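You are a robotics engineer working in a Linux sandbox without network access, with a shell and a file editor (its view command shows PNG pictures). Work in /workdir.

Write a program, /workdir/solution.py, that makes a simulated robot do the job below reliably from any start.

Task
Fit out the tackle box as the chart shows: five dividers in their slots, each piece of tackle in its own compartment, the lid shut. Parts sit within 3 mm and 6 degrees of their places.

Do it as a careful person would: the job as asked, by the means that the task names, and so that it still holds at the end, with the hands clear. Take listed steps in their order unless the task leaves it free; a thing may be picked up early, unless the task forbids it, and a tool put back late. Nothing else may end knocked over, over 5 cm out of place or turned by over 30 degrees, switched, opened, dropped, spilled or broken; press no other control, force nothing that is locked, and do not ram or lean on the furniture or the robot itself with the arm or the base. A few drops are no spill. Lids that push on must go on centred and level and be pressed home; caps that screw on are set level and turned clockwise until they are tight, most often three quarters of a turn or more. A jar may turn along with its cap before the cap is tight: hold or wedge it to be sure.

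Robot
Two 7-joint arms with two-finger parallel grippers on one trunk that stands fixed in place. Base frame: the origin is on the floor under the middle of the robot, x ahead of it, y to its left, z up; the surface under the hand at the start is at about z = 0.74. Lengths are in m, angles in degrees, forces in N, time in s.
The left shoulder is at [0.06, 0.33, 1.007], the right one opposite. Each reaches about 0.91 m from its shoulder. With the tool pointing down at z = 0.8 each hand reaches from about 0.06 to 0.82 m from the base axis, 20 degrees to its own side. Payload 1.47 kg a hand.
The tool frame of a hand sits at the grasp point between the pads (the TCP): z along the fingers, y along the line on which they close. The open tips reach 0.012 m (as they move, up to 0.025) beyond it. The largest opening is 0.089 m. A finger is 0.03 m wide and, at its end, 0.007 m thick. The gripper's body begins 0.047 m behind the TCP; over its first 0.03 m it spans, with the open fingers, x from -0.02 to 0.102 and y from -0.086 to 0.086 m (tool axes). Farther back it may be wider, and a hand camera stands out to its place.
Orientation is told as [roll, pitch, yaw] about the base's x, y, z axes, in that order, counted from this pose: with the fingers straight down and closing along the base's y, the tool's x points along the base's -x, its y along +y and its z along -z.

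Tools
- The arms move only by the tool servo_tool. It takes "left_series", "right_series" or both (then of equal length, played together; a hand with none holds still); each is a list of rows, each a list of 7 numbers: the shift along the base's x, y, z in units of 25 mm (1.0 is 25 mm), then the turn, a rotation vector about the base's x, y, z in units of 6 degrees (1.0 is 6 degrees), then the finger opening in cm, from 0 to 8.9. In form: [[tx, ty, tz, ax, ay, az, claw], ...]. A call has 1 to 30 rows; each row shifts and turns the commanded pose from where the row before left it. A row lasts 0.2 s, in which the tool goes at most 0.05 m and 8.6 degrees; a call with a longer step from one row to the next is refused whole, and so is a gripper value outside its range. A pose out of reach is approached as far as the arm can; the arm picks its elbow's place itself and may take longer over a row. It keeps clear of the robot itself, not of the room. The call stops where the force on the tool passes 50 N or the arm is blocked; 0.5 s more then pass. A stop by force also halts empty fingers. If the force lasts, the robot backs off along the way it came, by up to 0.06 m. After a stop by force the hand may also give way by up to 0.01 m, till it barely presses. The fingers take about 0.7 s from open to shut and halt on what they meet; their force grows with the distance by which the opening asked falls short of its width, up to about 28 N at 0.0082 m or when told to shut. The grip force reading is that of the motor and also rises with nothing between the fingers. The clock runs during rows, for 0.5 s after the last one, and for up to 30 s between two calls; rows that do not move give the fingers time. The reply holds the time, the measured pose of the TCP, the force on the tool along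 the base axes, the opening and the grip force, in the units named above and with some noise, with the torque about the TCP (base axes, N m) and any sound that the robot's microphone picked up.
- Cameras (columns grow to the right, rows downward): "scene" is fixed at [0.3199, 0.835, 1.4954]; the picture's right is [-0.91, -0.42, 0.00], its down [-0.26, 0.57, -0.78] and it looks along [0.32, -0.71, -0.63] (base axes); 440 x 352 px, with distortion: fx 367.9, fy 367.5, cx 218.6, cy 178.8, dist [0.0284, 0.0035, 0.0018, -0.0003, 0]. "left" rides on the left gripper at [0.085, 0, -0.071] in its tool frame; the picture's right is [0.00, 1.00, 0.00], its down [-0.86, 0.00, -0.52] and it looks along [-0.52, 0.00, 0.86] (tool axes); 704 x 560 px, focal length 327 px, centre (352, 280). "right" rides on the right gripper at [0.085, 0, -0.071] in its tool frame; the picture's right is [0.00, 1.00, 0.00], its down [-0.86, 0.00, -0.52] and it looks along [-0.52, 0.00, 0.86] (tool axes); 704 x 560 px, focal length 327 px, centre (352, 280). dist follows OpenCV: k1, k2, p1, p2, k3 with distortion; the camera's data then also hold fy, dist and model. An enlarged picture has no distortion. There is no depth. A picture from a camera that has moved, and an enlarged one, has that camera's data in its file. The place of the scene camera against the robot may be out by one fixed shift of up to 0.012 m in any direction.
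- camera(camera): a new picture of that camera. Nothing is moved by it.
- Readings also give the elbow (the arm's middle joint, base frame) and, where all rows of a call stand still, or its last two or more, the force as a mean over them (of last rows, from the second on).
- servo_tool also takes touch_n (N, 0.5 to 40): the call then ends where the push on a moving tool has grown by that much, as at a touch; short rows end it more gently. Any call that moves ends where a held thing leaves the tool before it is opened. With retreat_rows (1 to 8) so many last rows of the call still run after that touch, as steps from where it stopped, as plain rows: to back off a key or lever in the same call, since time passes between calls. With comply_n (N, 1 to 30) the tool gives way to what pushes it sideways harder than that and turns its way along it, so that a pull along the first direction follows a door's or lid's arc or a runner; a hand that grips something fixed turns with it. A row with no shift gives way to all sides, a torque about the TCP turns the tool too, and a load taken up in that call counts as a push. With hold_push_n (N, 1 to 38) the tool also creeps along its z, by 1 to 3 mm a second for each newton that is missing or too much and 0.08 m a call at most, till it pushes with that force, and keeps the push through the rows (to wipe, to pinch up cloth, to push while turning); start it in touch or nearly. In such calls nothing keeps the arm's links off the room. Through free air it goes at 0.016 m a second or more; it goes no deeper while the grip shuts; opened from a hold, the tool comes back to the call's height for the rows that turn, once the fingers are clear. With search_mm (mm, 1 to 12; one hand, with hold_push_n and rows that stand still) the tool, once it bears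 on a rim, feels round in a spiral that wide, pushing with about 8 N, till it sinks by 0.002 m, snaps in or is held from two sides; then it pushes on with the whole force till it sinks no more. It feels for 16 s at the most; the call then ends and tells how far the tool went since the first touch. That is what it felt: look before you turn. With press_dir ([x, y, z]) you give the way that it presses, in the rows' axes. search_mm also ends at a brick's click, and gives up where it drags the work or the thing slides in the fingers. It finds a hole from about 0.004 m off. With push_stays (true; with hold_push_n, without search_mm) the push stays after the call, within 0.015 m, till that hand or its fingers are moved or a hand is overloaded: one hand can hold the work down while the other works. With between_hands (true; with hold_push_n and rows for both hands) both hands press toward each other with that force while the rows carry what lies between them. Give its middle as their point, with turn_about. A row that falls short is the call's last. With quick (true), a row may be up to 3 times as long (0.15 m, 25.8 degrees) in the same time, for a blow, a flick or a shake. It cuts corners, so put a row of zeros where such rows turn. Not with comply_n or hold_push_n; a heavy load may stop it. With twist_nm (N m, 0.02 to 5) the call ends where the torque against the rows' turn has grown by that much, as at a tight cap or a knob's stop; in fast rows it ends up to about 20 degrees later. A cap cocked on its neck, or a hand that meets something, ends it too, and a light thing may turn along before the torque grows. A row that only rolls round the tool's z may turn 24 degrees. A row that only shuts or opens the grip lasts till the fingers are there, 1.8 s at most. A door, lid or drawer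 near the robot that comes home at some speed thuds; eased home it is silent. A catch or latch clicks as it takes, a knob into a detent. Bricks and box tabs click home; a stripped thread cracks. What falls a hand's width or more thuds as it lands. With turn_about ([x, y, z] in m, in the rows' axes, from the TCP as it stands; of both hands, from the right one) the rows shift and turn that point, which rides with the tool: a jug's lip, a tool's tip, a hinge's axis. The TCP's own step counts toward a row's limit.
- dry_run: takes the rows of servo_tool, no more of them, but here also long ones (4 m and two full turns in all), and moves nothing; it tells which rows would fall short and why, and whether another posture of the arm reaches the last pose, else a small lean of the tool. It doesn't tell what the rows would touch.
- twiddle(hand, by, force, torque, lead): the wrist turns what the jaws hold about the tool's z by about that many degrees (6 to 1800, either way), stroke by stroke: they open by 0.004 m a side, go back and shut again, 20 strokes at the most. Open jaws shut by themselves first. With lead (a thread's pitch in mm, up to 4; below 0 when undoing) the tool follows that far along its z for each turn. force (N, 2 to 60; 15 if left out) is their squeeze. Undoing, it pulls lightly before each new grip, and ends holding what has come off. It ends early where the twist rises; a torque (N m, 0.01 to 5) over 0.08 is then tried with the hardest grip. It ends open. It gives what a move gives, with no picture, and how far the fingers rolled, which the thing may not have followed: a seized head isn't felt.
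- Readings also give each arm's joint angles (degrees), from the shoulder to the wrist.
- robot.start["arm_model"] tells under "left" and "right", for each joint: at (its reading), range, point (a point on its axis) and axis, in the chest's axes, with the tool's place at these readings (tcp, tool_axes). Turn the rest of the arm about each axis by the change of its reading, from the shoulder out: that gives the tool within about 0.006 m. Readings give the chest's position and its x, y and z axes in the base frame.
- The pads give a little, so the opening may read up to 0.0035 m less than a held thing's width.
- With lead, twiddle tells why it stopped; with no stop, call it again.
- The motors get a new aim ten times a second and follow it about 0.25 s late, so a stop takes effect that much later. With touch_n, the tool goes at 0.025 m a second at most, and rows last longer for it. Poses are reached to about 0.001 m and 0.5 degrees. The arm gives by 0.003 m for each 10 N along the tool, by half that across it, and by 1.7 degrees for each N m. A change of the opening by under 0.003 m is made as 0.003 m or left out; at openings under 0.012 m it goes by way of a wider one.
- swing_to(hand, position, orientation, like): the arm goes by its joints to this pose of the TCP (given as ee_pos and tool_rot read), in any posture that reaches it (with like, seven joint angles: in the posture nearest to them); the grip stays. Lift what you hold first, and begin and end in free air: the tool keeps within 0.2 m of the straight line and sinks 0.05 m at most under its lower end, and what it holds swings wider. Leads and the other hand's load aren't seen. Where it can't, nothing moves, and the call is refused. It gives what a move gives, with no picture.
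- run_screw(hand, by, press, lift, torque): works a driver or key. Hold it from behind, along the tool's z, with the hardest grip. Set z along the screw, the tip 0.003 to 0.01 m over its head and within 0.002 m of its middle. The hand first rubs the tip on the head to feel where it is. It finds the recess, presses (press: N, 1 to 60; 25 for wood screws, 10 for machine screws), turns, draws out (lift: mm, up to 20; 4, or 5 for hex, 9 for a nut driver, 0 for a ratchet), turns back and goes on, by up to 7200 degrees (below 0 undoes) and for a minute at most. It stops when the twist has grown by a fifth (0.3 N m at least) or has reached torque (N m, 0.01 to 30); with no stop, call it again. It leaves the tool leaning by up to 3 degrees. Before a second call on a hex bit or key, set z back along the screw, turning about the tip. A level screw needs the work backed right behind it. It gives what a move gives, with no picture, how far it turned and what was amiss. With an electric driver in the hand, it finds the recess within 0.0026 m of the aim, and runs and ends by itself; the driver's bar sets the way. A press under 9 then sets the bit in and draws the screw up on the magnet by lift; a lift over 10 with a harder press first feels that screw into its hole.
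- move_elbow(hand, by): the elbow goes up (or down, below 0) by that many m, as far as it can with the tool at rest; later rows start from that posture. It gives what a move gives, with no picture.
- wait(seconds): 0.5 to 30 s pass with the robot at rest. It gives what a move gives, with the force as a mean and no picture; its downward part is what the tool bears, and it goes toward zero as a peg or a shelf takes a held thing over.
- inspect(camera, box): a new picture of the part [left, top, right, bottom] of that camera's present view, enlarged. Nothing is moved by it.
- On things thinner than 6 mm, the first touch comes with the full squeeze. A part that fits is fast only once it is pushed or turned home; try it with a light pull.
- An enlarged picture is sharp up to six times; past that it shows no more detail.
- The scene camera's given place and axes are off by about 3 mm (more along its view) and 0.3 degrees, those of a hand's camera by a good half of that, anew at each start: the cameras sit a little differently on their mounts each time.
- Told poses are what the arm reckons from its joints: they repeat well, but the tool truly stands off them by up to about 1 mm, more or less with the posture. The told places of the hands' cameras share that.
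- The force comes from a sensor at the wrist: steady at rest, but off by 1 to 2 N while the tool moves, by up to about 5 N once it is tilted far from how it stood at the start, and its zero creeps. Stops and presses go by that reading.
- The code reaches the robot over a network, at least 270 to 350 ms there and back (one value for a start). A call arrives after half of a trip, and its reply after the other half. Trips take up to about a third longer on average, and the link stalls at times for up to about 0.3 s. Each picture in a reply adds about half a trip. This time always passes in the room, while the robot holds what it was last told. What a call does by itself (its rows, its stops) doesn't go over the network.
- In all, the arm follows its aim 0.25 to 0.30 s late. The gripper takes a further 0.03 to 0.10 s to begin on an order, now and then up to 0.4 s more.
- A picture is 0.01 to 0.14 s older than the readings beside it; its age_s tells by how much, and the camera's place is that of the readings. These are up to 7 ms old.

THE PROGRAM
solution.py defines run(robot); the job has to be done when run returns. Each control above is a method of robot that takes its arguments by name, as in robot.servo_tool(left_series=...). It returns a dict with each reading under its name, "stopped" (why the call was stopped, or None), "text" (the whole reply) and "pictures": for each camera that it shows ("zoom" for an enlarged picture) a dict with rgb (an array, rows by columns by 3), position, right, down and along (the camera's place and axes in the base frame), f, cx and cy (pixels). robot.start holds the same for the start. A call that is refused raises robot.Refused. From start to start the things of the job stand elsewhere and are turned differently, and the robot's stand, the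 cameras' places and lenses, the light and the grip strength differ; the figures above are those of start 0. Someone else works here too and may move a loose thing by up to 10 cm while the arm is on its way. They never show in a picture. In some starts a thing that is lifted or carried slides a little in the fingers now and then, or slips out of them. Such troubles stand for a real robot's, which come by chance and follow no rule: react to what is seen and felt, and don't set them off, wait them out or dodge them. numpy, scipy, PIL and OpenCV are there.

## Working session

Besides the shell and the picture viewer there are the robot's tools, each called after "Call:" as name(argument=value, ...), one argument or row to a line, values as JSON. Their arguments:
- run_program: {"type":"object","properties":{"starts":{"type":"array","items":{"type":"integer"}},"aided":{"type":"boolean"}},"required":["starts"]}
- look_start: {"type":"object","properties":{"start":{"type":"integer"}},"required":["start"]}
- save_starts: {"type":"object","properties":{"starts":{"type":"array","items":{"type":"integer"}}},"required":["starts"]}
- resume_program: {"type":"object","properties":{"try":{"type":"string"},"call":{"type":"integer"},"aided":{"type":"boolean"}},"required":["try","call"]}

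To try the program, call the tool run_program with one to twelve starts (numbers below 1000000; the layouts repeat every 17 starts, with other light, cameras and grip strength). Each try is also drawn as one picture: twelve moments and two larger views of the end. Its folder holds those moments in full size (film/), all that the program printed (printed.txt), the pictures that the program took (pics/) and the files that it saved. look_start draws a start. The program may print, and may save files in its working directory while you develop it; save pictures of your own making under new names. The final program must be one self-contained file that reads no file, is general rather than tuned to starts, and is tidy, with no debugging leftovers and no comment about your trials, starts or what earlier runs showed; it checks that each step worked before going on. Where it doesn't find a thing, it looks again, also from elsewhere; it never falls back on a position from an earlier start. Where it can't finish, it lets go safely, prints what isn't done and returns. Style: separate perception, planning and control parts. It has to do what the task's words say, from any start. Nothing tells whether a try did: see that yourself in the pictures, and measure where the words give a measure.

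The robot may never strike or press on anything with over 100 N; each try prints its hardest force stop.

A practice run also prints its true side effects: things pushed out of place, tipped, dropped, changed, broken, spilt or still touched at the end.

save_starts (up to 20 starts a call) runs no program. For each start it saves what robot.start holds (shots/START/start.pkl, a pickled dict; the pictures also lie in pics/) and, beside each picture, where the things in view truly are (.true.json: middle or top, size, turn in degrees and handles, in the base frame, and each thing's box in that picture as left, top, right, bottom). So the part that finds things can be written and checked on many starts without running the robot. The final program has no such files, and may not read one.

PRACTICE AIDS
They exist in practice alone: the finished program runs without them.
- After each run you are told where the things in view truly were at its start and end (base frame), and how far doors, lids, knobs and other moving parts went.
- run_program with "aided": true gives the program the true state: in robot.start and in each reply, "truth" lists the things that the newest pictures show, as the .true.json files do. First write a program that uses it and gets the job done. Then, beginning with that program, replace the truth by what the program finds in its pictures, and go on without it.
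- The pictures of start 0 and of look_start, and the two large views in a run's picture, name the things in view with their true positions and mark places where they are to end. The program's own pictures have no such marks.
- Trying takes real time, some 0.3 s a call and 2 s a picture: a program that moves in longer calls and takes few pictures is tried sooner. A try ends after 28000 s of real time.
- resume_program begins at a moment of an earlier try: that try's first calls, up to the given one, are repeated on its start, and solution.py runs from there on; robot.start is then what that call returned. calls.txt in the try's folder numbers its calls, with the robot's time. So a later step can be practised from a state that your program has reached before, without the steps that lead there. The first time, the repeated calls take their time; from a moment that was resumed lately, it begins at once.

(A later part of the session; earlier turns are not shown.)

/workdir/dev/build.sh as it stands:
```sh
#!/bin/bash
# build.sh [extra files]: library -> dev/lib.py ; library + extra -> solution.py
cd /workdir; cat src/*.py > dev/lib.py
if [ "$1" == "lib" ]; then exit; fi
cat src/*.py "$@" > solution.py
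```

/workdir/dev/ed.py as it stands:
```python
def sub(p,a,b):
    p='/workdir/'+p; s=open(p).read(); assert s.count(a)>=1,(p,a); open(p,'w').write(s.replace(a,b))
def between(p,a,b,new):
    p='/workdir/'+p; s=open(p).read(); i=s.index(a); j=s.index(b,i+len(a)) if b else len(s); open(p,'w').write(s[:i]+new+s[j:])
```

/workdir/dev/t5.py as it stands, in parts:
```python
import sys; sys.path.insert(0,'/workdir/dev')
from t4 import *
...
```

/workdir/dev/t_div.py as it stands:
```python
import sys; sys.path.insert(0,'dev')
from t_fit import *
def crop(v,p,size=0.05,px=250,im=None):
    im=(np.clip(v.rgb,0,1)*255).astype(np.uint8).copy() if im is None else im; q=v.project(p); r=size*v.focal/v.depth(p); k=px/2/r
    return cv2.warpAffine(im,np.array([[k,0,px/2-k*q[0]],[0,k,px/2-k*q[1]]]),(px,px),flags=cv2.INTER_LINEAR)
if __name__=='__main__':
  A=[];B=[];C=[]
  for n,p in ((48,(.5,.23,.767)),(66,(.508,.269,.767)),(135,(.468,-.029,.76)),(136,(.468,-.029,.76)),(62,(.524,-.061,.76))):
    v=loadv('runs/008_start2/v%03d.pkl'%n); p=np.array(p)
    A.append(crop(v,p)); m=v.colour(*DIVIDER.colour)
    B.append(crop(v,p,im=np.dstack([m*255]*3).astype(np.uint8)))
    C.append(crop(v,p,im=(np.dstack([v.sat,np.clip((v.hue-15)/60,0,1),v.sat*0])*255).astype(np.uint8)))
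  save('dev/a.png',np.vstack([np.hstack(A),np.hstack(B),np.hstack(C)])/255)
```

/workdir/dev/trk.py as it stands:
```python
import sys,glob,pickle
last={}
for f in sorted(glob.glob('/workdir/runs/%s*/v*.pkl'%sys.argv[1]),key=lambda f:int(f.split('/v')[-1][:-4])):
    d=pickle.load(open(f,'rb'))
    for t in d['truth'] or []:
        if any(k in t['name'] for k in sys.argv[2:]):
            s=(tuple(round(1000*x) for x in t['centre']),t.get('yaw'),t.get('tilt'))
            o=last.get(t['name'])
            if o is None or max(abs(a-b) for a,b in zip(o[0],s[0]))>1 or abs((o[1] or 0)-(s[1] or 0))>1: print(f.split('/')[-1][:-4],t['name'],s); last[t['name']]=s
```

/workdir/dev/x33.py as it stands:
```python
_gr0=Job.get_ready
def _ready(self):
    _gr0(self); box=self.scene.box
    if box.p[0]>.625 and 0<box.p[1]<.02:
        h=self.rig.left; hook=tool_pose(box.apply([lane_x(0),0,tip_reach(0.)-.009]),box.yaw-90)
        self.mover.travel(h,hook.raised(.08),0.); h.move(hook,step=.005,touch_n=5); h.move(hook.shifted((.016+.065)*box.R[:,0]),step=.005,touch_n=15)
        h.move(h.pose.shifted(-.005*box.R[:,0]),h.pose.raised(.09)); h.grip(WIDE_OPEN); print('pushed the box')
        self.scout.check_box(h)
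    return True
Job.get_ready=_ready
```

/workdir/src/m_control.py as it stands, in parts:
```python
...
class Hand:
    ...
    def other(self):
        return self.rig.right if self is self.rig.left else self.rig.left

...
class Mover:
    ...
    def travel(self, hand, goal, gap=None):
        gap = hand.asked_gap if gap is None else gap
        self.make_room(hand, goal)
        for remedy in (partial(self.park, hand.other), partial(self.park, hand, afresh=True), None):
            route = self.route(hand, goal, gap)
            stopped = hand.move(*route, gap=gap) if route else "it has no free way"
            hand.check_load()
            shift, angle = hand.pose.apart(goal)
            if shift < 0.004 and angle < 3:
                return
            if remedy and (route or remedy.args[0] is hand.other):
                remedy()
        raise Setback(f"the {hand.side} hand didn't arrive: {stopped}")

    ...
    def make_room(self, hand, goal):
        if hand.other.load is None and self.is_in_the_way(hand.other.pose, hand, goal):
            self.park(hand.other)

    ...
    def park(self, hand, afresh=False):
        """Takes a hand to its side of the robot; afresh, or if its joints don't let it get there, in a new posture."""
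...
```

```bash
cd /workdir && cat src/k_scene.py
```

```text
@dataclass
class Scene:
    """What is known of the table at present. It is stale once something is found to have been moved."""
    box: Pose = None
    lid: float = LID_OPEN
    chart: Chart = None
    board: Pose = None
    rack: Pose = None
    things: list = field(default_factory=list)
    seated: set = field(default_factory=set)
    bare: dict = field(default_factory=dict)
    stale: bool = False

    def move_box(self, box):
        """Takes a new pose of the box; what lies in it goes along."""
        box = box.at_height(RIM_Z)
        for thing in self.things:
            if self.is_over_box(thing.pose.p):
                thing.pose = box @ self.box.inverse() @ thing.pose
        self.box = box

    def move_rack(self, rack):
        """Takes a new pose of the rack; what stands in it goes along."""
        for thing in filter(self.is_racked, self.things):
            thing.pose = rack @ self.rack.inverse() @ thing.pose
        self.rack = rack

    def things_of(self, kind):
        return [thing for thing in self.things if thing.kind is kind]

    def is_over_box(self, point, margin=0.0):
        return (np.abs(self.box.local(point)[:2]) < BOX_HALF + margin).all()

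    def is_racked(self, thing):
        return thing.kind is DIVIDER and self.rack is not None and any(
            thing.pose.apart(place)[0] < 0.008 and thing.pose.apart(place)[1] < 1 for place in rack_places(self.rack))

    def is_seated(self, thing):
        return thing.kind is DIVIDER and any(thing.pose.apart(divider_seat(self.box, *slot))[0] < 0.012
                                             for slot in self.seated)

    def is_packed(self, kind):
        return any(thing.match > 0 and lies_in(thing, self.box, self.chart.compartments[kind])
                   for thing in self.things_of(kind))

    def levels(self, thing):
        """The heights on which a thing may lie where it is."""
        return (FLOOR_Z, RIM_Z) if self.is_over_box(thing.pose.p) else (TABLE_Z, BOARD_Z)

    def spool_rests(self, point):
        """The poses in which the spool can lie with its middle over a point: flat, or leaning on the board's edge."""
        if self.is_over_box(point):
            return [SPOOL.resting(Pose(point), FLOOR_Z)]
        outward = np.ones(3)
        if self.board:
            local = self.board.local(point) * [1, 1, 0]
            outward = self.board.R @ (local - np.clip(local, -BOARD.half, BOARD.half))
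        gap = np.linalg.norm(outward)
        leaning = spin(heading(outward)) @ turn([0, np.interp(gap, (0, 0.005, 0.018, 0.022), (38, 33, 19, 17)), 0])
        return [SPOOL.resting(Pose(point, axes), level) for axes, level, can_be in (
            (np.eye(3), BOARD_Z, gap < 0.003), (leaning, TABLE_Z, 0 < gap < 0.025), (np.eye(3), TABLE_Z, gap > 0.019))
            if can_be]

    def room(self, points):
        """How far round each of the points the table is bare."""
        cells = ((points[:, :2] - WORK_AREA[0]) / PLAN_CELL).T
        return np.max([np.zeros(len(points))]
                      + [ndimage.map_coordinates(plan, cells, order=0) for plan in self.bare.values()], 0)

    def screens(self, thing=None):
        """What may hide a thing from a camera."""
        if self.box is None:
            return []
        blocks = wall_blocks(self.box) + lid_blocks(self.box, self.lid) + ([self.chart.block] if self.chart else [])
        blocks += [Block(divider_seat(self.box, *slot), DIVIDER.half) for slot in self.seated]
        if thing is not None:
            blocks += [Block(other.pose, DIVIDER.half) for other in self.things_of(DIVIDER) if other is not thing]
            blocks += nearby(rack_blocks(self.rack)[1:], thing.pose.p, 0.04) if self.rack else []
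        return blocks

    def obstacles(self, apart_from=None):
        return ([TABLE] + self.screens() + ([floor_block(self.box), *rib_blocks(self.box)] if self.box else [])
                + (board_blocks(self.board) if self.board else []) + (rack_blocks(self.rack) if self.rack else [])
                + [thing for thing in self.things if thing is not apart_from])


def lies_in(thing, box, cell):
    """Whether a thing lies down in a compartment."""
    points = box.local(thing.pose.apply(thing.kind.points)) - cell.middle
    return (np.abs(points[:, :2]) < cell.half + 0.005).all() and points[:, 2].max() < -0.001


def faces_right(thing, box, cell):
    """Whether a thing is turned roughly as the chart shows it."""
    if thing.kind.form == "long":
        return abs(wrap(thing.pose.yaw - box.yaw - 90 * cell.head)) < 45
    return thing.kind is not TUB or thing.pose.R[2, 2] > 0.7


def neat_pose(thing, box, cell):
    """The thing's pose, slid to the middle of a compartment and turned along its lane."""
    pose = thing.pose.shifted((box.apply(cell.middle) - thing.pose.p) * [1, 1, 0])
    return pose.turned(UP * wrap(box.yaw + 90 - pose.yaw, 180)) if thing.kind.form == "long" else pose


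# ---- Ways and viewpoints ---------------------------------------------------------------------------------------------

def plan_route(reach, start, yaw, goal, gap, obstacles, load):
    """Poses to pass through to a goal, with the hand and its load clear of the obstacles; None if there are none."""
    def room(pose):
        free = hand_clearance(pose, gap, obstacles, 0.02)
        return free if load is None else clearance(load.points(pose), obstacles, free)

    def routes():
        yield [goal]
        for drawn_in, height in product((0.02, 0.1, 0.2), (0.8, 0.85, 0.9, 0.98)):
            height = max(height, min(start.p[2], goal.p[2]))
            yield [*(reach.within(pose.at_height(max(pose.p[2], height)), drawn_in) for pose in (start, goal)), goal]

    if room(goal) < 0:
        return None
    wanted, best = min(room(start), room(goal)) - 0.003, (0.0, None)
    for route in routes():
        least = np.inf
        for pose in reach.sweep(start, yaw, route, 0.02, 12.0):
            least = min(least, room(pose), 0.02 + reach.spare(pose))
            if least < min(best[0], wanted):
                break
        if least >= wanted:
            return route
        if least > best[0]:
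            best = (least, route)
    return best[1]


def camera_pose(position, target, above=8.0):
    """The tool pose that has its camera at a position, looking over a target so that the fingers don't hide it."""
    sight = np.asarray(target) - position
    pitch = angle_between(CAMERA.R[:, 2], UP) - angle_between(sight, -UP) - above
    return Pose(np.array(position, float), tool_pose(position, heading(sight), pitch).R) @ Pose(-CAMERA.p)


def close_view(reach, point, yaw, obstacles):
    """The cost and the tool pose of the best view of a point from near by, with a yaw near the given one; or None."""
    options = []
    for offset, pitch, roll in product((-15, 0, 15), (0, -15, 15, -30), (0, -15, 15)):
        tool = tool_pose(point, yaw + offset, pitch, roll) @ Pose(np.array([0, 0, -0.1]))
        options.append((reach.strain(tool) + lean_cost(tool.R[2, 2]) + abs(offset) / 10, tool))
    for cost, tool in sorted(options, key=lambda option: option[0]):
        camera = (tool @ CAMERA).p
        if (cost < np.inf and hand_clearance(tool, WIDE_OPEN, obstacles) > 0.02
                and all(block.entry(camera, point - camera) > 0.8 for block in obstacles if isinstance(block, Block))):
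            return cost, tool
    return None


def watch_posts(box, sign, bearings):
    """Tool poses at one side of the box, from which the camera sees what is held over it."""
    return [camera_pose(box.apply(spin(-sign * bearing) @ [-0.35, 0, 0.15]), box.p) for bearing in bearings]


# ---- Taking hold and letting go --------------------------------------------------------------------------------------

@dataclass(frozen=True, eq=False)
class Load:
    """A thing between the fingers: its pose in the tool frame and the opening that it leaves them."""
    kind: Kind
    pose: Pose
    width: float

    @property
    def opening(self):
        """An opening that just frees it."""
        return self.width + (0.008 if self.kind is DIVIDER else 0.0022)

    def slid(self, pose, width):
        """The load at another pose between the fingers, which keep it in their middle."""
        return Load(self.kind, pose.shifted([0, self.pose.p[1] - pose.p[1], 0]), width)

    def points(self, tool):
        return (tool @ self.pose).apply(self.kind.rough_skin)


@dataclass(frozen=True, eq=False)
class Grasp:
    """A tool pose round a thing, the load that it makes, and the opening to come with."""
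    tool: Pose
    load: Load
    opening: float

    @property
    def way_in(self):
        return most_downward(self.tool.R[:, 1])


@dataclass(frozen=True, eq=False)
class Rest:
    """A pose in which a thing may be left, from which heights it may be let go, and how far along x it may be off."""
    pose: Pose
    cost: float
    drops: tuple
    leeway: float = 0.0


@dataclass(frozen=True, eq=False)
class Release:
    """Where to let go of a thing for a rest; it is then above that rest by the drop and beside it by the shift."""
    rest: Rest
    tool: Pose
    drop: float
    shift: np.ndarray


COST_LIMIT = 52.0
BOX_REACH = 0.672  # From a shoulder to the middle of a box whose back lane and lid the hand can still get at.
GENTLE_DROP, SNUG_DROP = 0.012, 0.0095
TURNING_HOLDS = (Hold(0.0055), Hold(0.0055, 0.009, 0, 1), Hold(0.0055, -0.009, 0, 1))
PLAYS = ((0.0045, 9), (0.007, 5), (0.012, 2), (0.018, 0))  # By how much open fingers clear a thing, and its cost.
PAD = grid(np.linspace(-PAD_HALF, PAD_HALF, 61), [0.0], np.linspace(-0.012, 0, 13))


def most_downward(closing):
    return unit(closing * closing[2] - UP)


def closing_lines(thing):
    """The directions along which the fingers may close on a thing, each with the pose to go by and the holds."""
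    kind, pose = thing.kind, thing.pose
    if kind.form == "plate":
        by_edges = tuple(Hold(0.0013, place, 0, 2) for place in (-0.01, 0.01, 0.0))
        lines = [(pose.R[:, 1], kind.holds)] if abs(pose.R[2, 1]) < 0.8 else []
        lines += [(line, by_edges) for line in pose.R.T[::2] if abs(line[2]) < 0.55 and abs(pose.R[2, 1]) > 0.3]
        return [(sign * line, pose, holds) for line, holds in lines for sign in (-1, 1)]
    axis = pose.R[:, 0 if kind.form == "long" else 2]
    upright = abs(axis[2]) > 0.7
    level = unit(cross(axis, [0, 1, 0] if upright else UP))
    lines = [turn(axis * angle) @ level for angle in range(0, 360, 15 if upright else 10)]
    if kind.form == "long":
        return [(line, pose, kind.holds) for line in lines if abs(line[2]) < 0.55]
    stands = axis[2] > 0.7 or (upright and kind is SPOOL)

    def rolled(line):
        return Pose(pose.p, np.column_stack([cross(line, axis), line, axis]))

    by_ends = [(sign * axis, rolled(level), (Hold(0.004, 0, 0, 3),)) for sign in (-1, 1) if abs(axis[2]) < 0.4]
    return by_ends + [(line, rolled(line), kind.holds if stands else TURNING_HOLDS)
                      for line in lines if abs(line[2]) < 0.55]


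def tips_at(pose, axes, hold):
    """The tool's axes at the middle between the finger tips, placed for a hold on a thing."""
    line, pad = axes[:, 1], PAD @ axes.T
    along, down = min(pose.R.T, key=lambda axis: abs(axis[2]) + 5 * abs(axis @ line)), most_downward(line)
    if hold.side:
        corner = PAD_HALF * axes[:, 0] * -np.sign(hold.side * along @ axes[:, 0])
        return Pose(pose.p + hold.place * along - corner + hold.bite / (axes[:, 2] @ down) * axes[:, 2], axes)
    depth = pad @ down
    chord = (pad @ along)[depth > depth.max() - 0.003]
    return Pose(pose.p + (hold.place - (chord.max() + chord.min()) / 2) * along + (hold.bite - depth.max()) * down, axes)


def grasp_at(kind, pose, tips, hold, obstacles):
    """The cost of the best grasp with the finger tips about as given, and that grasp; None where there's no room."""
    skin, down = tips.local(pose.apply(kind.skin)), most_downward(tips.R[:, 1])
    between = skin[(np.abs(skin[:, 0]) <= PAD_HALF) & (skin[:, 2] <= 0), 1]
    if len(between) < 4:
        return None
    width, thin = np.ptp(between), kind is DIVIDER and hold not in kind.holds
    asides = (0,) if hold.side or thin else (0, -0.004, 0.004, -0.008, 0.008)
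    shorts = (0, 0.0015, 0.003)[:2 if hold.side else 3] if hold.bite > 0.005 and kind is not SINKER else (0,)
    near, margin = nearby(obstacles, tips.p, 0.07), 0.0001 if thin else 0.0012

    def has_room(tool, play):
        return all(is_clear(finger_points(tool.shifted(-back * down), gap), near, margin / (2 if 0 < play < 0.005 else 1))
                   for back, gap in ((0, width + 1.15 * play), (0.015, width + 1.15 * play)))

    options = []
    for aside, short in product(asides, shorts):
        cost = abs(aside) * 300 + short * 1500
        tool = tips.shifted(tips.R @ [aside, 0, -tip_reach(width)] - short * down)
        if all(cost < option[0] for option in options) and has_room(tool, 0.0):
            options += [(cost + extra, play, tool) for play, extra in takewhile(lambda way: has_room(tool, way[0]), PLAYS)]
    if not options:
        return None
    cost, play, tool = min(options, key=lambda option: option[0])
    room = min(clearance(body_points(tool.shifted(-back * down), gap), obstacles, 0.015)
               for back, gap in ((0, width + play), (0.065, max(width + play, 0.05))))
    grasp = Grasp(tool, Load(kind, tool.inverse() @ pose, width), width + play)
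    return (cost + 300 * (0.015 - room), grasp) if room > 0.005 else None


def release_at(reach, load, rest, obstacles, give=0.0):
    """The cost of letting go as near to a rest as the hand has room for, and that release; None where it has none.

    The fingers' margin is less by the give.
    """
    lowest = rest.pose @ load.pose.inverse()
    if reach.strain(lowest.raised(0.04)) == np.inf:
        return None
    near, options = nearby(obstacles, lowest.p, 0.06), []
    margins = ((load.width, 0.0004),) if load.kind in SNUG else ((load.width, 0.001), (load.opening, 0.0005))

    def fits(tool):
        return (all(is_clear(finger_points(tool.raised(up), gap), near, margin - give)
                    for up, (gap, margin) in product((0, 0.008, 0.016), margins))
                and is_clear(body_points(tool, load.opening), obstacles, 0.004))

    for slide in (0, 0.0015, -0.0015, 0.003, -0.003, 0.0038, 0.005, -0.005, 0.007):
        shift, cost = slide * unit(rest.pose.R[:, 0] * [1, 1, 0] + 1e-9), (slide / 0.002) ** 2
        if abs(slide) > rest.leeway or any(cost >= option[0] for option in options):
            continue
        if fits(lowest.shifted(shift).raised(rest.drops[1])):
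            drop = next(drop for drop in (*np.arange(*rest.drops, 0.0015), rest.drops[1])
                        if fits(lowest.shifted(shift).raised(drop)))
            options.append((cost + (drop / 0.004) ** 2, Release(rest, lowest.shifted(shift).raised(drop), drop, shift)))
    if not options:
        return None
    cost, release = min(options, key=lambda option: option[0])
    room = clearance(body_points(release.tool, load.opening), obstacles, 0.01)
    cost += reach.strain(release.tool.raised(0.03)) + 300 * (0.01 - room)
    return (cost, release) if cost < np.inf else None


def in_order(options, work_out, patience=25):
    """Yields (cost, result), cheap ones first; work_out gives an option's further cost and its result, or None."""
    ready = []
    for number, (cost, *option) in enumerate(sorted(options, key=lambda option: option[0])):
        while ready and (ready[0][0] <= cost or len(ready) >= patience):
            yield heapq.heappop(ready)[::2]
        worked = work_out(*option) if cost < COST_LIMIT else None
        if worked:
            heapq.heappush(ready, (cost + worked[0], number, worked[1]))
    yield from (entry[::2] for entry in sorted(ready))


def plan_releases(reach, load, rests, obstacles):
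    """The ways, best first, to leave a load in one of the rests; those that are a tight fit come last."""
    options = [(rest.cost + lean_cost(rest.pose.R[2] @ load.pose.R[2]), rest) for rest in rests]
    for give in (0.0, 0.0005):
        yield from in_order(options, partial(release_at, reach, load, obstacles=obstacles, give=give))


def approaches(reach, thing):
    """The ways to come at a thing: each one's cost, the thing's pose to go by, the finger tips' pose and the hold."""
    pitches = (0, -8, 8, -16, 16, -24, 24, -34, 34, -45, 45, -52, 52)
    for (line, pose, holds), pitch in product(closing_lines(thing), pitches):
        along = turn(line * pitch) @ most_downward(line)
        for hold in holds:
            tips = tips_at(pose, np.column_stack([cross(line, along), line, along]), hold)
            cost = reach.strain(tips.shifted(0.03 * UP - 0.025 * along)) + lean_cost(along[2]) + 18 * line[2] ** 2
            if cost < COST_LIMIT:
                yield cost + hold.cost, pose, tips, hold


def plan_grasps(reach, thing, obstacles):
    """The easy grasps of a thing by each of its holds, best first, wherever it is to go."""
    ways = sorted(approaches(reach, thing), key=lambda way: way[0])
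    options = [way for hold in {way[3] for way in ways} for way in islice((one for one in ways if one[3] == hold), 8)]
    return in_order(options, lambda *approach: grasp_at(thing.kind, *approach, obstacles))


def plan_transfers(reach, thing, rests, obstacles):
    """The pairs of a grasp and a release, best first, that bring a thing to one of the rests."""
    near, options = nearby(obstacles, thing.pose.p, 0.3), []
    ups, rest_costs = np.reshape([rest.pose.R[2] for rest in rests], (-1, 3)), [rest.cost for rest in rests]
    for cost, pose, tips, hold in approaches(reach, thing):
        costs = cost + lean_cost(ups @ pose.R.T @ tips.R[:, 2]) + rest_costs
        options += [(costs[index], (pose, tips, hold), rests[index]) for index in np.flatnonzero(costs < COST_LIMIT)]

    @lru_cache(maxsize=None)
    def grasp_for(approach):
        return grasp_at(thing.kind, *approach, near)

    def work_out(approach, rest):
        grasp = grasp_for(approach)
        release = grasp and release_at(reach, grasp[1].load, rest, obstacles)
        return release and (grasp[0] + release[0], (grasp[1], release[1]))

    return in_order(options, work_out)


def compartment_rests(box, cell, kind, rough=False):
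    """The ways to lie in a compartment as the chart shows it; if rough, any way up and let go from the rim's height."""
    if kind.form == "long":
        turns = [(0.15 * abs(roll) + (pitch / 4) ** 2,
                  spin(90 * cell.head) @ turn([0, kind.pitch + pitch, 0]) @ turn([roll, 0, 0]))
                 for roll, pitch in product((0, -7, 7, -18, 18) if rough else (0, -7, 7), (0, -7, 7))]
    else:
        sides = (0, 180) if kind is SPOOL else range(0, 360, 90) if rough else (0,)
        turns = [(3 * (roll != pitch), spin(yaw) @ turn([roll, pitch, 0]) @ turn([0, side, 0]))
                 for yaw, side in product(range(0, 360, 90), sides)
                 for roll, pitch in ((0, 0), (7, 0), (-7, 0), (0, 7), (0, -7))]
    leeway = cell.half[1] - kind.half[0] - 0.0015 if kind.form == "long" else 0.0
    drops = (SNUG_DROP if kind in SNUG else 0.0, 0.034 if rough else GENTLE_DROP)
    return [Rest(kind.resting(box @ Pose(cell.middle, axes), FLOOR_Z + 0.0005), cost, drops, leeway)
            for cost, axes in turns]


def slot_rests(box, lane, slot):
    return [Rest(divider_seat(box, lane, slot) @ Pose(R=turn([over, 0, 0]) @ spin(yaw)), 0.0, (0.0, GENTLE_DROP))
            for over, yaw in product((0, 180), (0, 180))]


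def table_turns(scene, kind, start, righting):
    """The costs and the orientations, in the box's axes, of the ways in which a thing may be set on the table.

    One move turns a thing over by a quarter at most. When righting, it has to end upright or more so than it starts;
    a squat thing that is left on the edge of its base drops onto that base.
    """
    if kind.form == "long":
        head = 90 * scene.chart.compartments[kind].head
        return [(abs(yaw) / 20 + (pitch / 6) ** 2 + abs(roll) / 6,
                 spin(head + yaw) @ turn([0, kind.pitch + pitch, 0]) @ turn([roll, 0, 0]))
                for yaw, pitch, roll in product((0, -45, 45, -90, 90, 180), (0, -12, 12), (0, -12, 12))]
    sides = [*range(0, 360, 90), *((-28, -14, 14, 28) if righting and kind in (TUB, SINKER) else ())]
    tilts = [turn([0, side, 0]) @ spin(90 * (kind is DIVIDER)) for side in sides]
    upright = abs if kind in (SPOOL, DIVIDER) else float
    return [(abs(wrap(yaw, 180)) / (45 if abs(tilt[2, 2]) < 0.5 else 180)
             + min(2, 4 * np.sqrt(1 - upright(tilt[2, 2]))) * (1 if abs(tilt[2, 2]) < 0.5 else 3), spin(yaw) @ tilt)
            for tilt, yaw in product(tilts, range(0, 360, 30))
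            if not righting or upright(tilt[2, 2]) > min(upright(start.R[2, 2]) + 0.5, 0.85)]


def table_rests(scene, kind, start, apart_from=None, righting=False):
    """Rests on bare parts of the table, preferably in front of the box, where both hands can get at a thing."""
    obstacles, ideal = scene.obstacles(apart_from)[1:], scene.box.apply([-BOX_HALF[0] - 0.045, 0, -BOX_HEIGHT])
    spots = np.pad(grid(*(np.arange(low, high, 0.01) for low, high in WORK_AREA.T)), ((0, 0), (0, 1)))
    spots = spots[scene.room(spots) > 0.03] + TABLE_Z * UP
    costs = (np.linalg.norm(spots - ideal, axis=1) + 0.4 * np.linalg.norm(spots - start.p, axis=1)
             - 2 * np.minimum(scene.room(spots), 0.055))
    chosen = []
    for spot in spots[np.argsort(costs)]:
        if (len(chosen) < 4 and all(np.linalg.norm(spot - other) > 0.07 for other in chosen)
                and is_clear(spot + UP * np.array([[0.005], [0.06], [0.12]]), obstacles, 0.04)):
            chosen.append(spot)
    rests = [Rest(kind.resting(Pose(spot, scene.box.R @ axes), TABLE_Z), cost + 1.5 * number,
                  (0.0, 0.0 if kind is DIVIDER and abs(axes[2, 1]) < 0.5 else 0.006))
             for (number, spot), (cost, axes) in product(enumerate(chosen), table_turns(scene, kind, start, righting))]
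    return [rest for rest in rests for points in [rest.pose.apply(kind.rough_skin)]
            if scene.room(points).min() > 0.015 and is_clear(points, obstacles, 0.02)]
```

```bash
cd /workdir && python3 - <<'E'
import sys; sys.path.insert(0,'/workdir/dev')
from ed import *
sub('src/m_control.py','''        gap = hand.asked_gap if gap is None else gap
        self.make_room(hand, goal)
        for remedy in (partial(self.park, hand.other), partial(self.park, hand, afresh=True), None):
''','''        """Takes a hand to a goal; if it doesn't get there, again with its partner parked, then from a new posture."""
        gap = hand.asked_gap if gap is None else gap
        self.make_room(hand, goal)
        for number in range(3):
''')
sub('src/m_control.py','''            if remedy and (route or remedy.args[0] is hand.other):
                remedy()
''','''            if number == 0 and hand.other.load is None:
                self.park(hand.other)
            elif number == 1 and route:
                self.park(hand, afresh=True)
''')
E
dev/build.sh lib; dev/build.sh dev/hooks.py dev/x33.py; python3 -c "import ast;ast.parse(open('solution.py').read())"; awk 'length>120{print FILENAME": "FNR}' src/*.py
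```

```text
src/e_things.py: 246
src/k_scene.py: 260
src/k_scene.py: 275
src/k_scene.py: 283
src/l_moves.py: 82
```

Call:
run_program(
  starts=[20,34,25,26],
  aided=true,
)

```text
start 20: the program ran to its end; ended at 948 s after 469 calls; force stops 0; side effects: none; picture: runs/032_start20/film.png
truly, at the start (base frame, m): tackle box middle [0.54, 0.051, 0.758], turned -77.0 degrees; yellow divider middle [0.514, 0.399, 0.767], turned -85.0 degrees; yellow divider middle [0.518, 0.359, 0.767], turned -85.0 degrees; yellow divider middle [0.521, 0.319, 0.767], turned -85.0 degrees; yellow divider middle [0.524, 0.279, 0.767], turned -85.0 degrees; yellow divider middle [0.528, 0.239, 0.767], turned -85.0 degrees; green minnow lure middle [0.646, -0.149, 0.748], turned -78.0 degrees; pink pencil lure middle [0.49, -0.185, 0.76], turned -90.0 degrees; orange crank lure middle [0.48, -0.304, 0.76], turned -90.0 degrees; red popper lure middle [0.414, -0.217, 0.76], turned -168.0 degrees; bell sinker middle [0.533, -0.305, 0.763], turned -90.0 degrees; purple bead tub middle [0.655, -0.228, 0.751], turned 74.0 degrees; white float middle [0.372, -0.096, 0.748], turned 59.0 degrees; blue leader spool middle [0.633, -0.306, 0.757], turned 167.0 degrees; tackle box lid middle [0.671, 0.08, 0.847], turned to 125.0 degrees (shut 0.0, open 125.0); divider board middle [0.521, 0.319, 0.75], turned -85.0 degrees
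truly, at the end (base frame, m): tackle box middle [0.535, 0.047, 0.758], turned -77.0 degrees; yellow divider middle [0.466, 0.108, 0.759], turned -77.0 degrees; yellow divider middle [0.527, 0.083, 0.759], turned -77.0 degrees; yellow divider middle [0.588, 0.059, 0.759], turned 103.0 degrees; yellow divider middle [0.492, -0.002, 0.759], turned -77.0 degrees; yellow divider middle [0.553, -0.027, 0.759], turned -77.0 degrees; green minnow lure middle [0.576, 0.115, 0.752], turned -76.0 degrees; pink pencil lure middle [0.601, 0.006, 0.752], turned -76.0 degrees; orange crank lure middle [0.518, 0.12, 0.752], turned -84.0 degrees; red popper lure middle [0.539, 0.029, 0.752], turned -77.0 degrees; purple bead tub middle [0.462, 0.128, 0.755], turned 40.0 degrees; white float middle [0.479, 0.052, 0.752], turned -77.0 degrees; blue leader spool middle [0.5, -0.039, 0.752], turned -177.0 degrees; divider board middle [0.521, 0.319, 0.75], turned -85.0 degrees; tackle board middle [0.515, -0.235, 0.75], turned -90.0 degrees
truly, parts that move: tackle box lid turns from 0 (shut) to 125 (open) degrees: 125 at the start, -0 to 125 on the way, -0 at the end
[303] Setback: the fingers missed the sinker.
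END min 1,-0,1 y1 t0 | pen 1,2,1 y1 t0 | cra -0,-1,1 y-7 t0 | pop -0,0,1 y0 t0 | bea 1,0,1 t0 | flo 1,-1,0 y0 t19 | lea 1,0,1 t0 lid [-0.0]
[469] The tackle box is fitted out and shut.
calls 469 t 948.3 real 460

start 34: the program ran to its end; ended at 894 s after 468 calls; force stops 0; side effects: none; picture: runs/032_start34/film.png
truly, at the start (base frame, m): tackle box middle [0.63, 0.005, 0.758], turned -94.0 degrees; yellow divider middle [0.643, 0.327, 0.767], turned -82.0 degrees; yellow divider middle [0.648, 0.287, 0.767], turned -82.0 degrees; yellow divider middle [0.654, 0.248, 0.767], turned -82.0 degrees; yellow divider middle [0.659, 0.208, 0.767], turned -82.0 degrees; yellow divider middle [0.665, 0.169, 0.767], turned -82.0 degrees; green minnow lure middle [0.466, -0.227, 0.749], turned -89.0 degrees; pink pencil lure middle [0.59, -0.235, 0.76], turned -90.0 degrees; orange crank lure middle [0.58, -0.354, 0.76], turned -90.0 degrees; red popper lure middle [0.588, -0.42, 0.748], turned -178.0 degrees; bell sinker middle [0.633, -0.355, 0.763], turned -90.0 degrees; purple bead tub middle [0.515, -0.374, 0.763], turned 89.0 degrees; white float middle [0.76, -0.193, 0.748], turned 115.0 degrees; blue leader spool middle [0.687, -0.174, 0.76], turned 151.0 degrees; divider board middle [0.654, 0.248, 0.75], turned -82.0 degrees; tackle board middle [0.615, -0.285, 0.75], turned -90.0 degrees
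truly, at the end (base frame, m): tackle box middle [0.575, -0.023, 0.758], turned -95.0 degrees; yellow divider middle [0.528, 0.056, 0.759], turned -95.0 degrees; yellow divider middle [0.578, 0.014, 0.759], turned -95.0 degrees; yellow divider middle [0.629, -0.029, 0.759], turned 85.0 degrees; yellow divider middle [0.518, -0.056, 0.759], turned -95.0 degrees; yellow divider middle [0.568, -0.099, 0.759], turned -95.0 degrees; green minnow lure middle [0.635, 0.031, 0.753], turned -99.0 degrees; pink pencil lure middle [0.625, -0.08, 0.752], turned -95.0 degrees; orange crank lure middle [0.584, 0.054, 0.752], turned -95.0 degrees; red popper lure middle [0.574, -0.039, 0.752], turned -96.0 degrees; purple bead tub middle [0.528, 0.077, 0.755], turned 41.0 degrees; white float middle [0.524, 0.001, 0.752], turned -97.0 degrees; blue leader spool middle [0.513, -0.094, 0.752], turned 57.0 degrees; tackle board middle [0.615, -0.285, 0.75], turned -90.0 degrees; divider board middle [0.654, 0.247, 0.75], turned -82.0 degrees
truly, parts that move: tackle box lid turns from 0 (shut) to 125 (open) degrees: 125 at the start, -0 to 125 on the way, -0 at the end
[47] pushed the box
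[48] box moved -51,-28,0
[206] Setback: the pencil can't be put down as it sits in the fingers.
[210] set down pencil 449,-9,748
[279] drag crank True 1 580,56,838 y-95 l0 8s
END min 1,2,2 y-4 t134 | pen 1,5,1 y0 t0 | cra 2,1,1 y0 t0 | pop 0,3,1 y-1 t0 | bea -2,1,1 t0 | flo 1,1,0 y-2 t19 | lea -2,-0,1 t0 lid [-0.0]
[468] The tackle box is fitted out and shut.
calls 468 t 894.0 real 440

start 25: the program ran to its end; ended at 874 s after 474 calls; force stops 0; side effects: none; picture: runs/032_start25/film.png
truly, at the start (base frame, m): tackle box middle [0.623, -0.016, 0.758], turned -89.0 degrees; yellow divider middle [0.603, 0.299, 0.767], turned -91.0 degrees; yellow divider middle [0.603, 0.259, 0.767], turned -91.0 degrees; yellow divider middle [0.603, 0.219, 0.767], turned -91.0 degrees; yellow divider middle [0.602, 0.179, 0.767], turned -91.0 degrees; yellow divider middle [0.602, 0.139, 0.767], turned -91.0 degrees; green minnow lure middle [0.513, -0.265, 0.76], turned -79.0 degrees; pink pencil lure middle [0.59, -0.285, 0.76], turned -90.0 degrees; orange crank lure middle [0.58, -0.404, 0.76], turned -90.0 degrees; red popper lure middle [0.479, -0.083, 0.748], turned 19.0 degrees; bell sinker middle [0.633, -0.405, 0.763], turned -90.0 degrees; purple bead tub middle [0.463, -0.46, 0.751], turned 123.0 degrees; white float middle [0.697, -0.477, 0.748], turned -146.0 degrees; blue leader spool middle [0.764, -0.367, 0.748], turned 70.0 degrees; tackle board middle [0.615, -0.335, 0.75], turned -90.0 degrees; divider board middle [0.603, 0.219, 0.75], turned -91.0 degrees
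truly, at the end (base frame, m): tackle box middle [0.618, -0.014, 0.758], turned -91.0 degrees; yellow divider middle [0.566, 0.062, 0.759], turned -91.0 degrees; yellow divider middle [0.618, 0.023, 0.759], turned -91.0 degrees; yellow divider middle [0.673, -0.015, 0.759], turned 89.0 degrees; yellow divider middle [0.564, -0.051, 0.759], turned -91.0 degrees; yellow divider middle [0.618, -0.09, 0.759], turned -91.0 degrees; green minnow lure middle [0.674, 0.042, 0.752], turned -93.0 degrees; pink pencil lure middle [0.674, -0.07, 0.752], turned -93.0 degrees; orange crank lure middle [0.621, 0.06, 0.752], turned -92.0 degrees; red popper lure middle [0.618, -0.035, 0.752], turned -90.0 degrees; purple bead tub middle [0.565, 0.079, 0.755], turned 63.0 degrees; white float middle [0.564, 0.006, 0.752], turned -92.0 degrees; blue leader spool middle [0.564, -0.09, 0.752], turned 82.0 degrees; tackle board middle [0.615, -0.335, 0.75], turned -90.0 degrees; divider board middle [0.603, 0.22, 0.75], turned -90.0 degrees
truly, parts that move: tackle box lid turns from 0 (shut) to 125 (open) degrees: 125 at the start, -0 to 125 on the way, -0 at the end
[245] drag crank True 1 619,64,836 y89 l0 5s
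[328] Setback: the fingers missed the bead tub.
END min 1,-0,1 y-2 t0 | pen 3,2,1 y-2 t0 | cra 2,-2,1 y-1 t0 | pop 0,-2,1 y1 t0 | sin 1,-0,0 t0 | bea -1,-3,1 t0 | flo -0,0,0 y-1 t19 | lea 1,-1,1 t0 lid [-0.0]
[474] The tackle box is fitted out and shut.
calls 474 t 874.2 real 451

start 26: the program ran to its end; ended at 895 s after 494 calls; force stops 0; side effects: none; picture: runs/032_start26/film.png
truly, at the start (base frame, m): tackle box middle [0.645, -0.085, 0.758], turned -101.0 degrees; yellow divider middle [0.615, 0.25, 0.767], turned -90.0 degrees; yellow divider middle [0.615, 0.21, 0.767], turned -90.0 degrees; yellow divider middle [0.615, 0.17, 0.767], turned -90.0 degrees; yellow divider middle [0.615, 0.13, 0.767], turned -90.0 degrees; yellow divider middle [0.615, 0.09, 0.767], turned -90.0 degrees; green minnow lure middle [0.458, -0.174, 0.748], turned -73.0 degrees; pink pencil lure middle [0.621, -0.336, 0.76], turned -97.0 degrees; orange crank lure middle [0.597, -0.453, 0.76], turned -97.0 degrees; red popper lure middle [0.733, -0.396, 0.76], turned 159.0 degrees; bell sinker middle [0.65, -0.46, 0.763], turned -97.0 degrees; purple bead tub middle [0.456, -0.518, 0.751], turned 144.0 degrees; white float middle [0.503, -0.426, 0.751], turned -175.0 degrees; blue leader spool middle [0.465, -0.267, 0.748], turned -164.0 degrees; tackle board middle [0.64, -0.389, 0.75], turned -97.0 degrees; divider board middle [0.615, 0.17, 0.75], turned -90.0 degrees
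truly, at the end (base frame, m): tackle box middle [0.643, -0.085, 0.758], turned -101.0 degrees; yellow divider middle [0.604, -0.001, 0.759], turned -100.0 degrees; yellow divider middle [0.65, -0.048, 0.759], turned 79.0 degrees; yellow divider middle [0.695, -0.094, 0.759], turned -101.0 degrees; yellow divider middle [0.583, -0.112, 0.759], turned -101.0 degrees; yellow divider middle [0.629, -0.16, 0.759], turned -101.0 degrees; green minnow lure middle [0.706, -0.038, 0.752], turned -102.0 degrees; pink pencil lure middle [0.686, -0.148, 0.752], turned -98.0 degrees; orange crank lure middle [0.656, -0.012, 0.752], turned -98.0 degrees; red popper lure middle [0.639, -0.103, 0.752], turned -100.0 degrees; purple bead tub middle [0.607, 0.02, 0.755], turned 105.0 degrees; white float middle [0.593, -0.057, 0.752], turned -100.0 degrees; blue leader spool middle [0.576, -0.15, 0.752], turned -56.0 degrees; tackle board middle [0.64, -0.389, 0.75], turned -97.0 degrees
truly, parts that move: tackle box lid turns from 0 (shut) to 125 (open) degrees: 125 at the start, -0 to 125 on the way, -0 at the end
[111] Setback: the divider has moved.
[144] Setback: the divider has moved.
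[274] Setback: the fingers missed the popper.
[289] Setback: the fingers missed the popper.
[399] drag bead tub True 1 603,19,843 y0 l0 5s
END min -1,1,1 y-1 t0 | pen 0,4,1 y3 t0 | cra -1,-2,1 y3 t0 | pop -0,0,1 y1 t0 | sin 1,-1,0 t0 | bea -1,1,1 t0 | flo -0,-1,0 y1 t19 | lea 1,-1,1 t0 lid [-0.0]
[494] The tackle box is fitted out and shut.
calls 494 t 894.4 real 459
```

```bash
cd /workdir && cat dev/lg.sh; W=150 dev/lg.sh 032_start20 285 325; echo; W=150 dev/lg.sh 032_start25 310 350; echo; W=150 dev/lg.sh 032_start26 100 160;  W=150 dev/lg.sh 032_start26 258 310
```

```text
#!/bin/sh
# usage: lg.sh run from to
grep -v " dry \|grip 0\|lifted F" /workdir/runs/$1*/log.txt | awk -F'[][ ]' -v a=${2:-0} -v b=${3:-9999} '$2>=a && $2<=b' | sed 's/ [0-9]*s\]/]/; s/ (right hand)//; s/ (left hand)//' | cut -c1-${W:-135}
[288] inspect True popper m0.83 err -1,-2,-0 yaw -0 tilt 0/0 OFF -1,-2 y-0 [285, 288]
[294] inspect True sinker m0.81 err -0,2,1 yaw 0 tilt 0/0  [291, 294]
[295] choose sinker 2s right 533,-303,783 y135 l0 open 40/22.3 -> 556,-45,784 y103 l0 drop 10 shift 0
[297] confirm True m0.83 err -0,2,1 yaw 0 tilt 0/0
[303] PRINT Setback: the fingers missed the sinker.
[309] inspect True sinker m0.86 err 0,2,0 yaw 0 tilt 0/0  [306, 309]
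[310] choose sinker 1s right 584,-256,783 y120 l0 open 40/22.3 -> 556,-45,784 y103 l0 drop 10 shift 0
[312] confirm True m0.83 err 0,2,0 yaw 0 tilt 0/0
[317] picked gap 0.022
[323] in_hand True err -1,2,-0 yaw 0 tilt 0/0 moved 0.0mm 0.0deg gap 0.022
[324] let go 556,-46,785 y103 l0 drop 10 F [0.4, 0.0, -0.4]

[313] inspect True sinker m0.61 err -3,3,0 yaw 0 tilt 0/0 OFF -3,4 y-3 [310, 313]
[319] inspect True bead tub m0.85 err -0,0,0 yaw 0 tilt 0/0  [316, 319]
[320] choose bead tub 1s right 463,-460,782 y-135 l0 open 44/26.0 -> 564,83,797 y90 l0 drop 10 shift 0
[322] confirm True m0.86 err -0,-0,0 yaw 0 tilt 0/0
[328] PRINT Setback: the fingers missed the bead tub.
[334] inspect True bead tub m0.87 err -1,-1,0 yaw 0 tilt 0/0  [331, 334]
[335] choose bead tub 1s right 478,-392,782 y150 l0 open 44/26.0 -> 564,83,797 y90 l0 drop 10 shift 0
[337] confirm True m0.88 err -1,-1,0 yaw 0 tilt 0/0
[342] picked gap 0.0251
[348] in_hand True err 0,0,-1 yaw 0 tilt 0/0 moved 0.0mm 0.0deg gap 0.0251
[349] let go 566,83,797 y89 l0 drop 11 F [0.1, 0.3, 0.1]

[101] in_hand True err -1,-1,0 yaw -0 tilt 0/0 moved 1.3mm 0.3deg gap 0.0029
[102] let go 698,-96,796 y169 l24 drop 8 F [0.2, -0.4, 0.3]
[108] slot (2, 3) True err -1,-1,-0 yaw -0 tilt 0/0
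[109] choose divider 0s left 616,212,793 y-180 l8 open 21/3.0 -> 651,-49,784 y169 l8 drop 0 shift 0
[111] confirm False m0.83 err -0,3,-0 yaw 0 tilt 0/10
[111] PRINT Setback: the divider has moved.
[117] inspect True divider m0.61 err -1,-2,-0 yaw 6 tilt 0/10  [114, 117]
[120] unwound left -21,-29,-2,139,-1,70,-162
[121] choose divider 3s left 613,207,793 y-174 l8 open 21/3.0 -> 651,-49,784 y-11 l8 drop 0 shift 0
[123] confirm True m0.53 err -1,-2,-0 yaw 8 tilt 0/10
[128] picked gap 0.0029
[134] in_hand True err -2,-1,0 yaw -1 tilt 1/0 moved 2.1mm 0.7deg gap 0.0029
[135] let go 653,-49,784 y-11 l8 drop 1 F [0.8, 0.0, 0.5]
[141] slot (1, 2) True err -1,-1,-0 yaw -0 tilt 0/0
[142] choose divider 0s left 615,252,791 y-180 l0 open 21/3.0 -> 604,-2,783 y169 l0 drop 0 shift 0
[144] confirm False m0.83 err 6,6,0 yaw -9 tilt 0/0
[144] PRINT Setback: the divider has moved.
[150] inspect True divider m0.82 err -1,-0,1 yaw 1 tilt 0/0  [147, 150]
[151] choose divider 0s left 607,246,793 y-170 l8 open 21/3.0 -> 603,-1,784 y169 l8 drop 0 shift 0
[153] confirm True m0.77 err -1,-1,1 yaw -0 tilt 0/0
[158] picked gap 0.0029
[259] inspect True crank m0.80 err -1,0,-0 yaw -1 tilt 4/0 OFF -1,-2 y3 [256, 259]
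[265] inspect True popper m0.92 err 0,-1,0 yaw -0 tilt 0/0  [262, 265]
[266] choose popper 0s right 701,-384,779 y159 l0 open 32/14.3 -> 634,-137,771 y-101 l0 drop 0 shift 0
[268] confirm True m0.93 err 0,-1,0 yaw -0 tilt 0/0
[274] PRINT Setback: the fingers missed the popper.
[280] inspect True popper m0.76 err 3,-5,-2 yaw -11 tilt 15/0  [277, 280]
[281] choose popper 1s right 667,-428,786 y160 l33 open 14/9.7 -> 626,-137,786 y-99 l24 drop 6 shift 5
[283] confirm True m0.75 err 5,-5,-2 yaw -10 tilt 15/0
[289] PRINT Setback: the fingers missed the popper.
[299] survey right False pop 0.85 sin 0.75 bea 0.86 flo 0.75 lea 0.87 board 640,-388,746 rack 635,102,746
[305] inspect True popper m0.86 err 1,1,0 yaw 0 tilt 0/0  [302, 305]
[306] choose popper 0s right 681,-446,779 y-165 l0 open 32/14.3 -> 634,-137,771 y-101 l0 drop 0 shift 0
[308] confirm True m0.87 err 1,1,0 yaw 0 tilt 0/0
```

```bash
cd /workdir && python3 dev/trk.py 032_start26 "divider board"; python3 dev/trk.py 032_start26 "popper" | tail -12; cat dev/sc.py; W=150 dev/lg.sh 032_start26 40 100
```

```text
v007 divider board ((615, 170, 750), -90.0, 0)
v055 divider board ((616, 172, 750), -90.0, 0)
v130 divider board ((624, 168, 750), -81.0, 0)
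v160 divider board ((624, 166, 750), -81.0, 0)
v007 red popper lure ((733, -396, 760), 159.0, 0)
v277 red popper lure ((693, -447, 760), 166.0, 0)
v291 red popper lure ((713, -438, 760), -165.0, 0)
v315 red popper lure ((588, -94, 808), -100.0, 1)
v317 red popper lure ((639, -106, 798), -100.0, 0)
v325 red popper lure ((640, -103, 752), -100.0, 0)
import sys; sys.path.insert(0,'/workdir/dev')
from t_div import *
from t_plan import CELLS,SL
KN={k.name:k for k in (*TACKLE,DIVIDER)}
KEY={'minnow':'minnow','pencil':'pencil','crank':'crank','popper':'popper','sinker':'sinker','bead tub':'tub','float':'float','leader spool':'spool','divider':'yellow divider'}
def V(run,*ns): return [loadv(glob.glob('/workdir/runs/%s*/'%run)[0]+'v%03d.pkl'%n) for n in ns]
def scene_at(v):
    d=v.d; sc=Scene(Pose(*d['box'])); b=follow_box(v,sc.box)
    sc.seated=set(d['seated']); sc.things=[Sighting(KN[n],Pose(p,R),m) for n,p,R,m in d['things']]
    sc.chart=Chart(SL,{k:Compartment(*c) for k,c in CELLS.items()},Block(Pose(np.array([3.,0,0])),np.ones(3)*.1))
    if d.get('board'): sc.board=Pose(*d['board'])
    if d.get('rack'): sc.rack=Pose(*d['rack'])
    if b is not None: sc.move_box(b)
    return sc
def truth_of(vs,kind,p=None):
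    c=[t for v in vs for t in v.d['truth'] or [] if KEY[kind.name] in t['name']]
    return min(c,key=lambda t:0 if p is None else np.linalg.norm(np.array(t['centre'])-p)) if c else None
def fmt(a): return ','.join('%.1f'%x for x in a)
def drawb(v,kind,pose,blocks,reach=0.004,size=0.06,px=240):
    im=(np.clip(v.rgb,0,1)**0.7*255).astype(np.uint8).copy(); q=v.project(pose.p); r=size*v.focal/v.depth(pose.p); k=px/2/r
    M=np.array([[k,0,px/2-k*q[0]],[0,k,px/2-k*q[1]]]); im=cv2.warpAffine(im,M,(px,px),flags=cv2.INTER_CUBIC)
    for o in outlines(v,kind,pose): cv2.polylines(im,[np.round((o*k+M[:,2])*8).astype(np.int32)],True,(0,255,255),1,cv2.LINE_AA,3)
    for p in border(v,kind,pose,reach,blocks): cv2.circle(im,tuple(np.round(p*k+M[:,2]).astype(int).tolist()),0,(255,0,0),2)
    return im
def mont(n,ims,cols):
    ims=list(ims)
    while len(ims)%cols: ims.append(ims[0]*0)
    save(n,np.vstack([np.hstack(ims[i:i+cols]) for i in range(0,len(ims),cols)])/255)
[42] survey right False min 0.84 pen 0.88 cra 0.88 pop 0.93 sin 0.75 bea 0.86 flo 0.75 lea 0.87 board 640,-388,746 rack 616,172,746
[43] choose divider 4s right 616,92,793 y-180 l8 open 21/3.0 -> 632,-159,784 y169 l8 drop 0 shift 0
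[45] confirm True m0.79 err 0,2,1 yaw 0 tilt 0/0
[50] picked gap 0.0029
[59] in_hand True err 0,-0,2 yaw -0 tilt 0/0 moved 1.4mm 0.2deg gap 0.0029
[60]   reply ["stopped in row 25: the force on the tool changed by as much as was asked; the commanded pose now lies on the row's 
[60] let go 632,-160,784 y169 l8 drop 2 F [-0.6, 0.0, 0.6]
[66] slot (1, 5) True err 0,1,-0 yaw -0 tilt 0/0
[69] choose divider 2s left 615,132,791 y-180 l0 open 21/3.0 -> 584,-111,783 y169 l0 drop 0 shift 0
[71] confirm True m0.77 err 0,-1,1 yaw 0 tilt 0/0
[76] picked gap 0.0029
[80] in_hand True err -1,-2,1 yaw -0 tilt 0/1 moved 2.1mm 1.4deg gap 0.0029
[81] let go 585,-112,783 y169 l1 drop 2 F [-0.9, 0.3, 2.8]
[87] slot (0, 4) True err -1,-1,-0 yaw -1 tilt 0/0
[88] choose divider 0s left 616,172,795 y-180 l24 open 21/3.0 -> 697,-97,794 y169 l24 drop 8 shift 0
[90] confirm True m0.73 err 0,3,-0 yaw 0 tilt 0/8
[95] picked gap 0.0029
```

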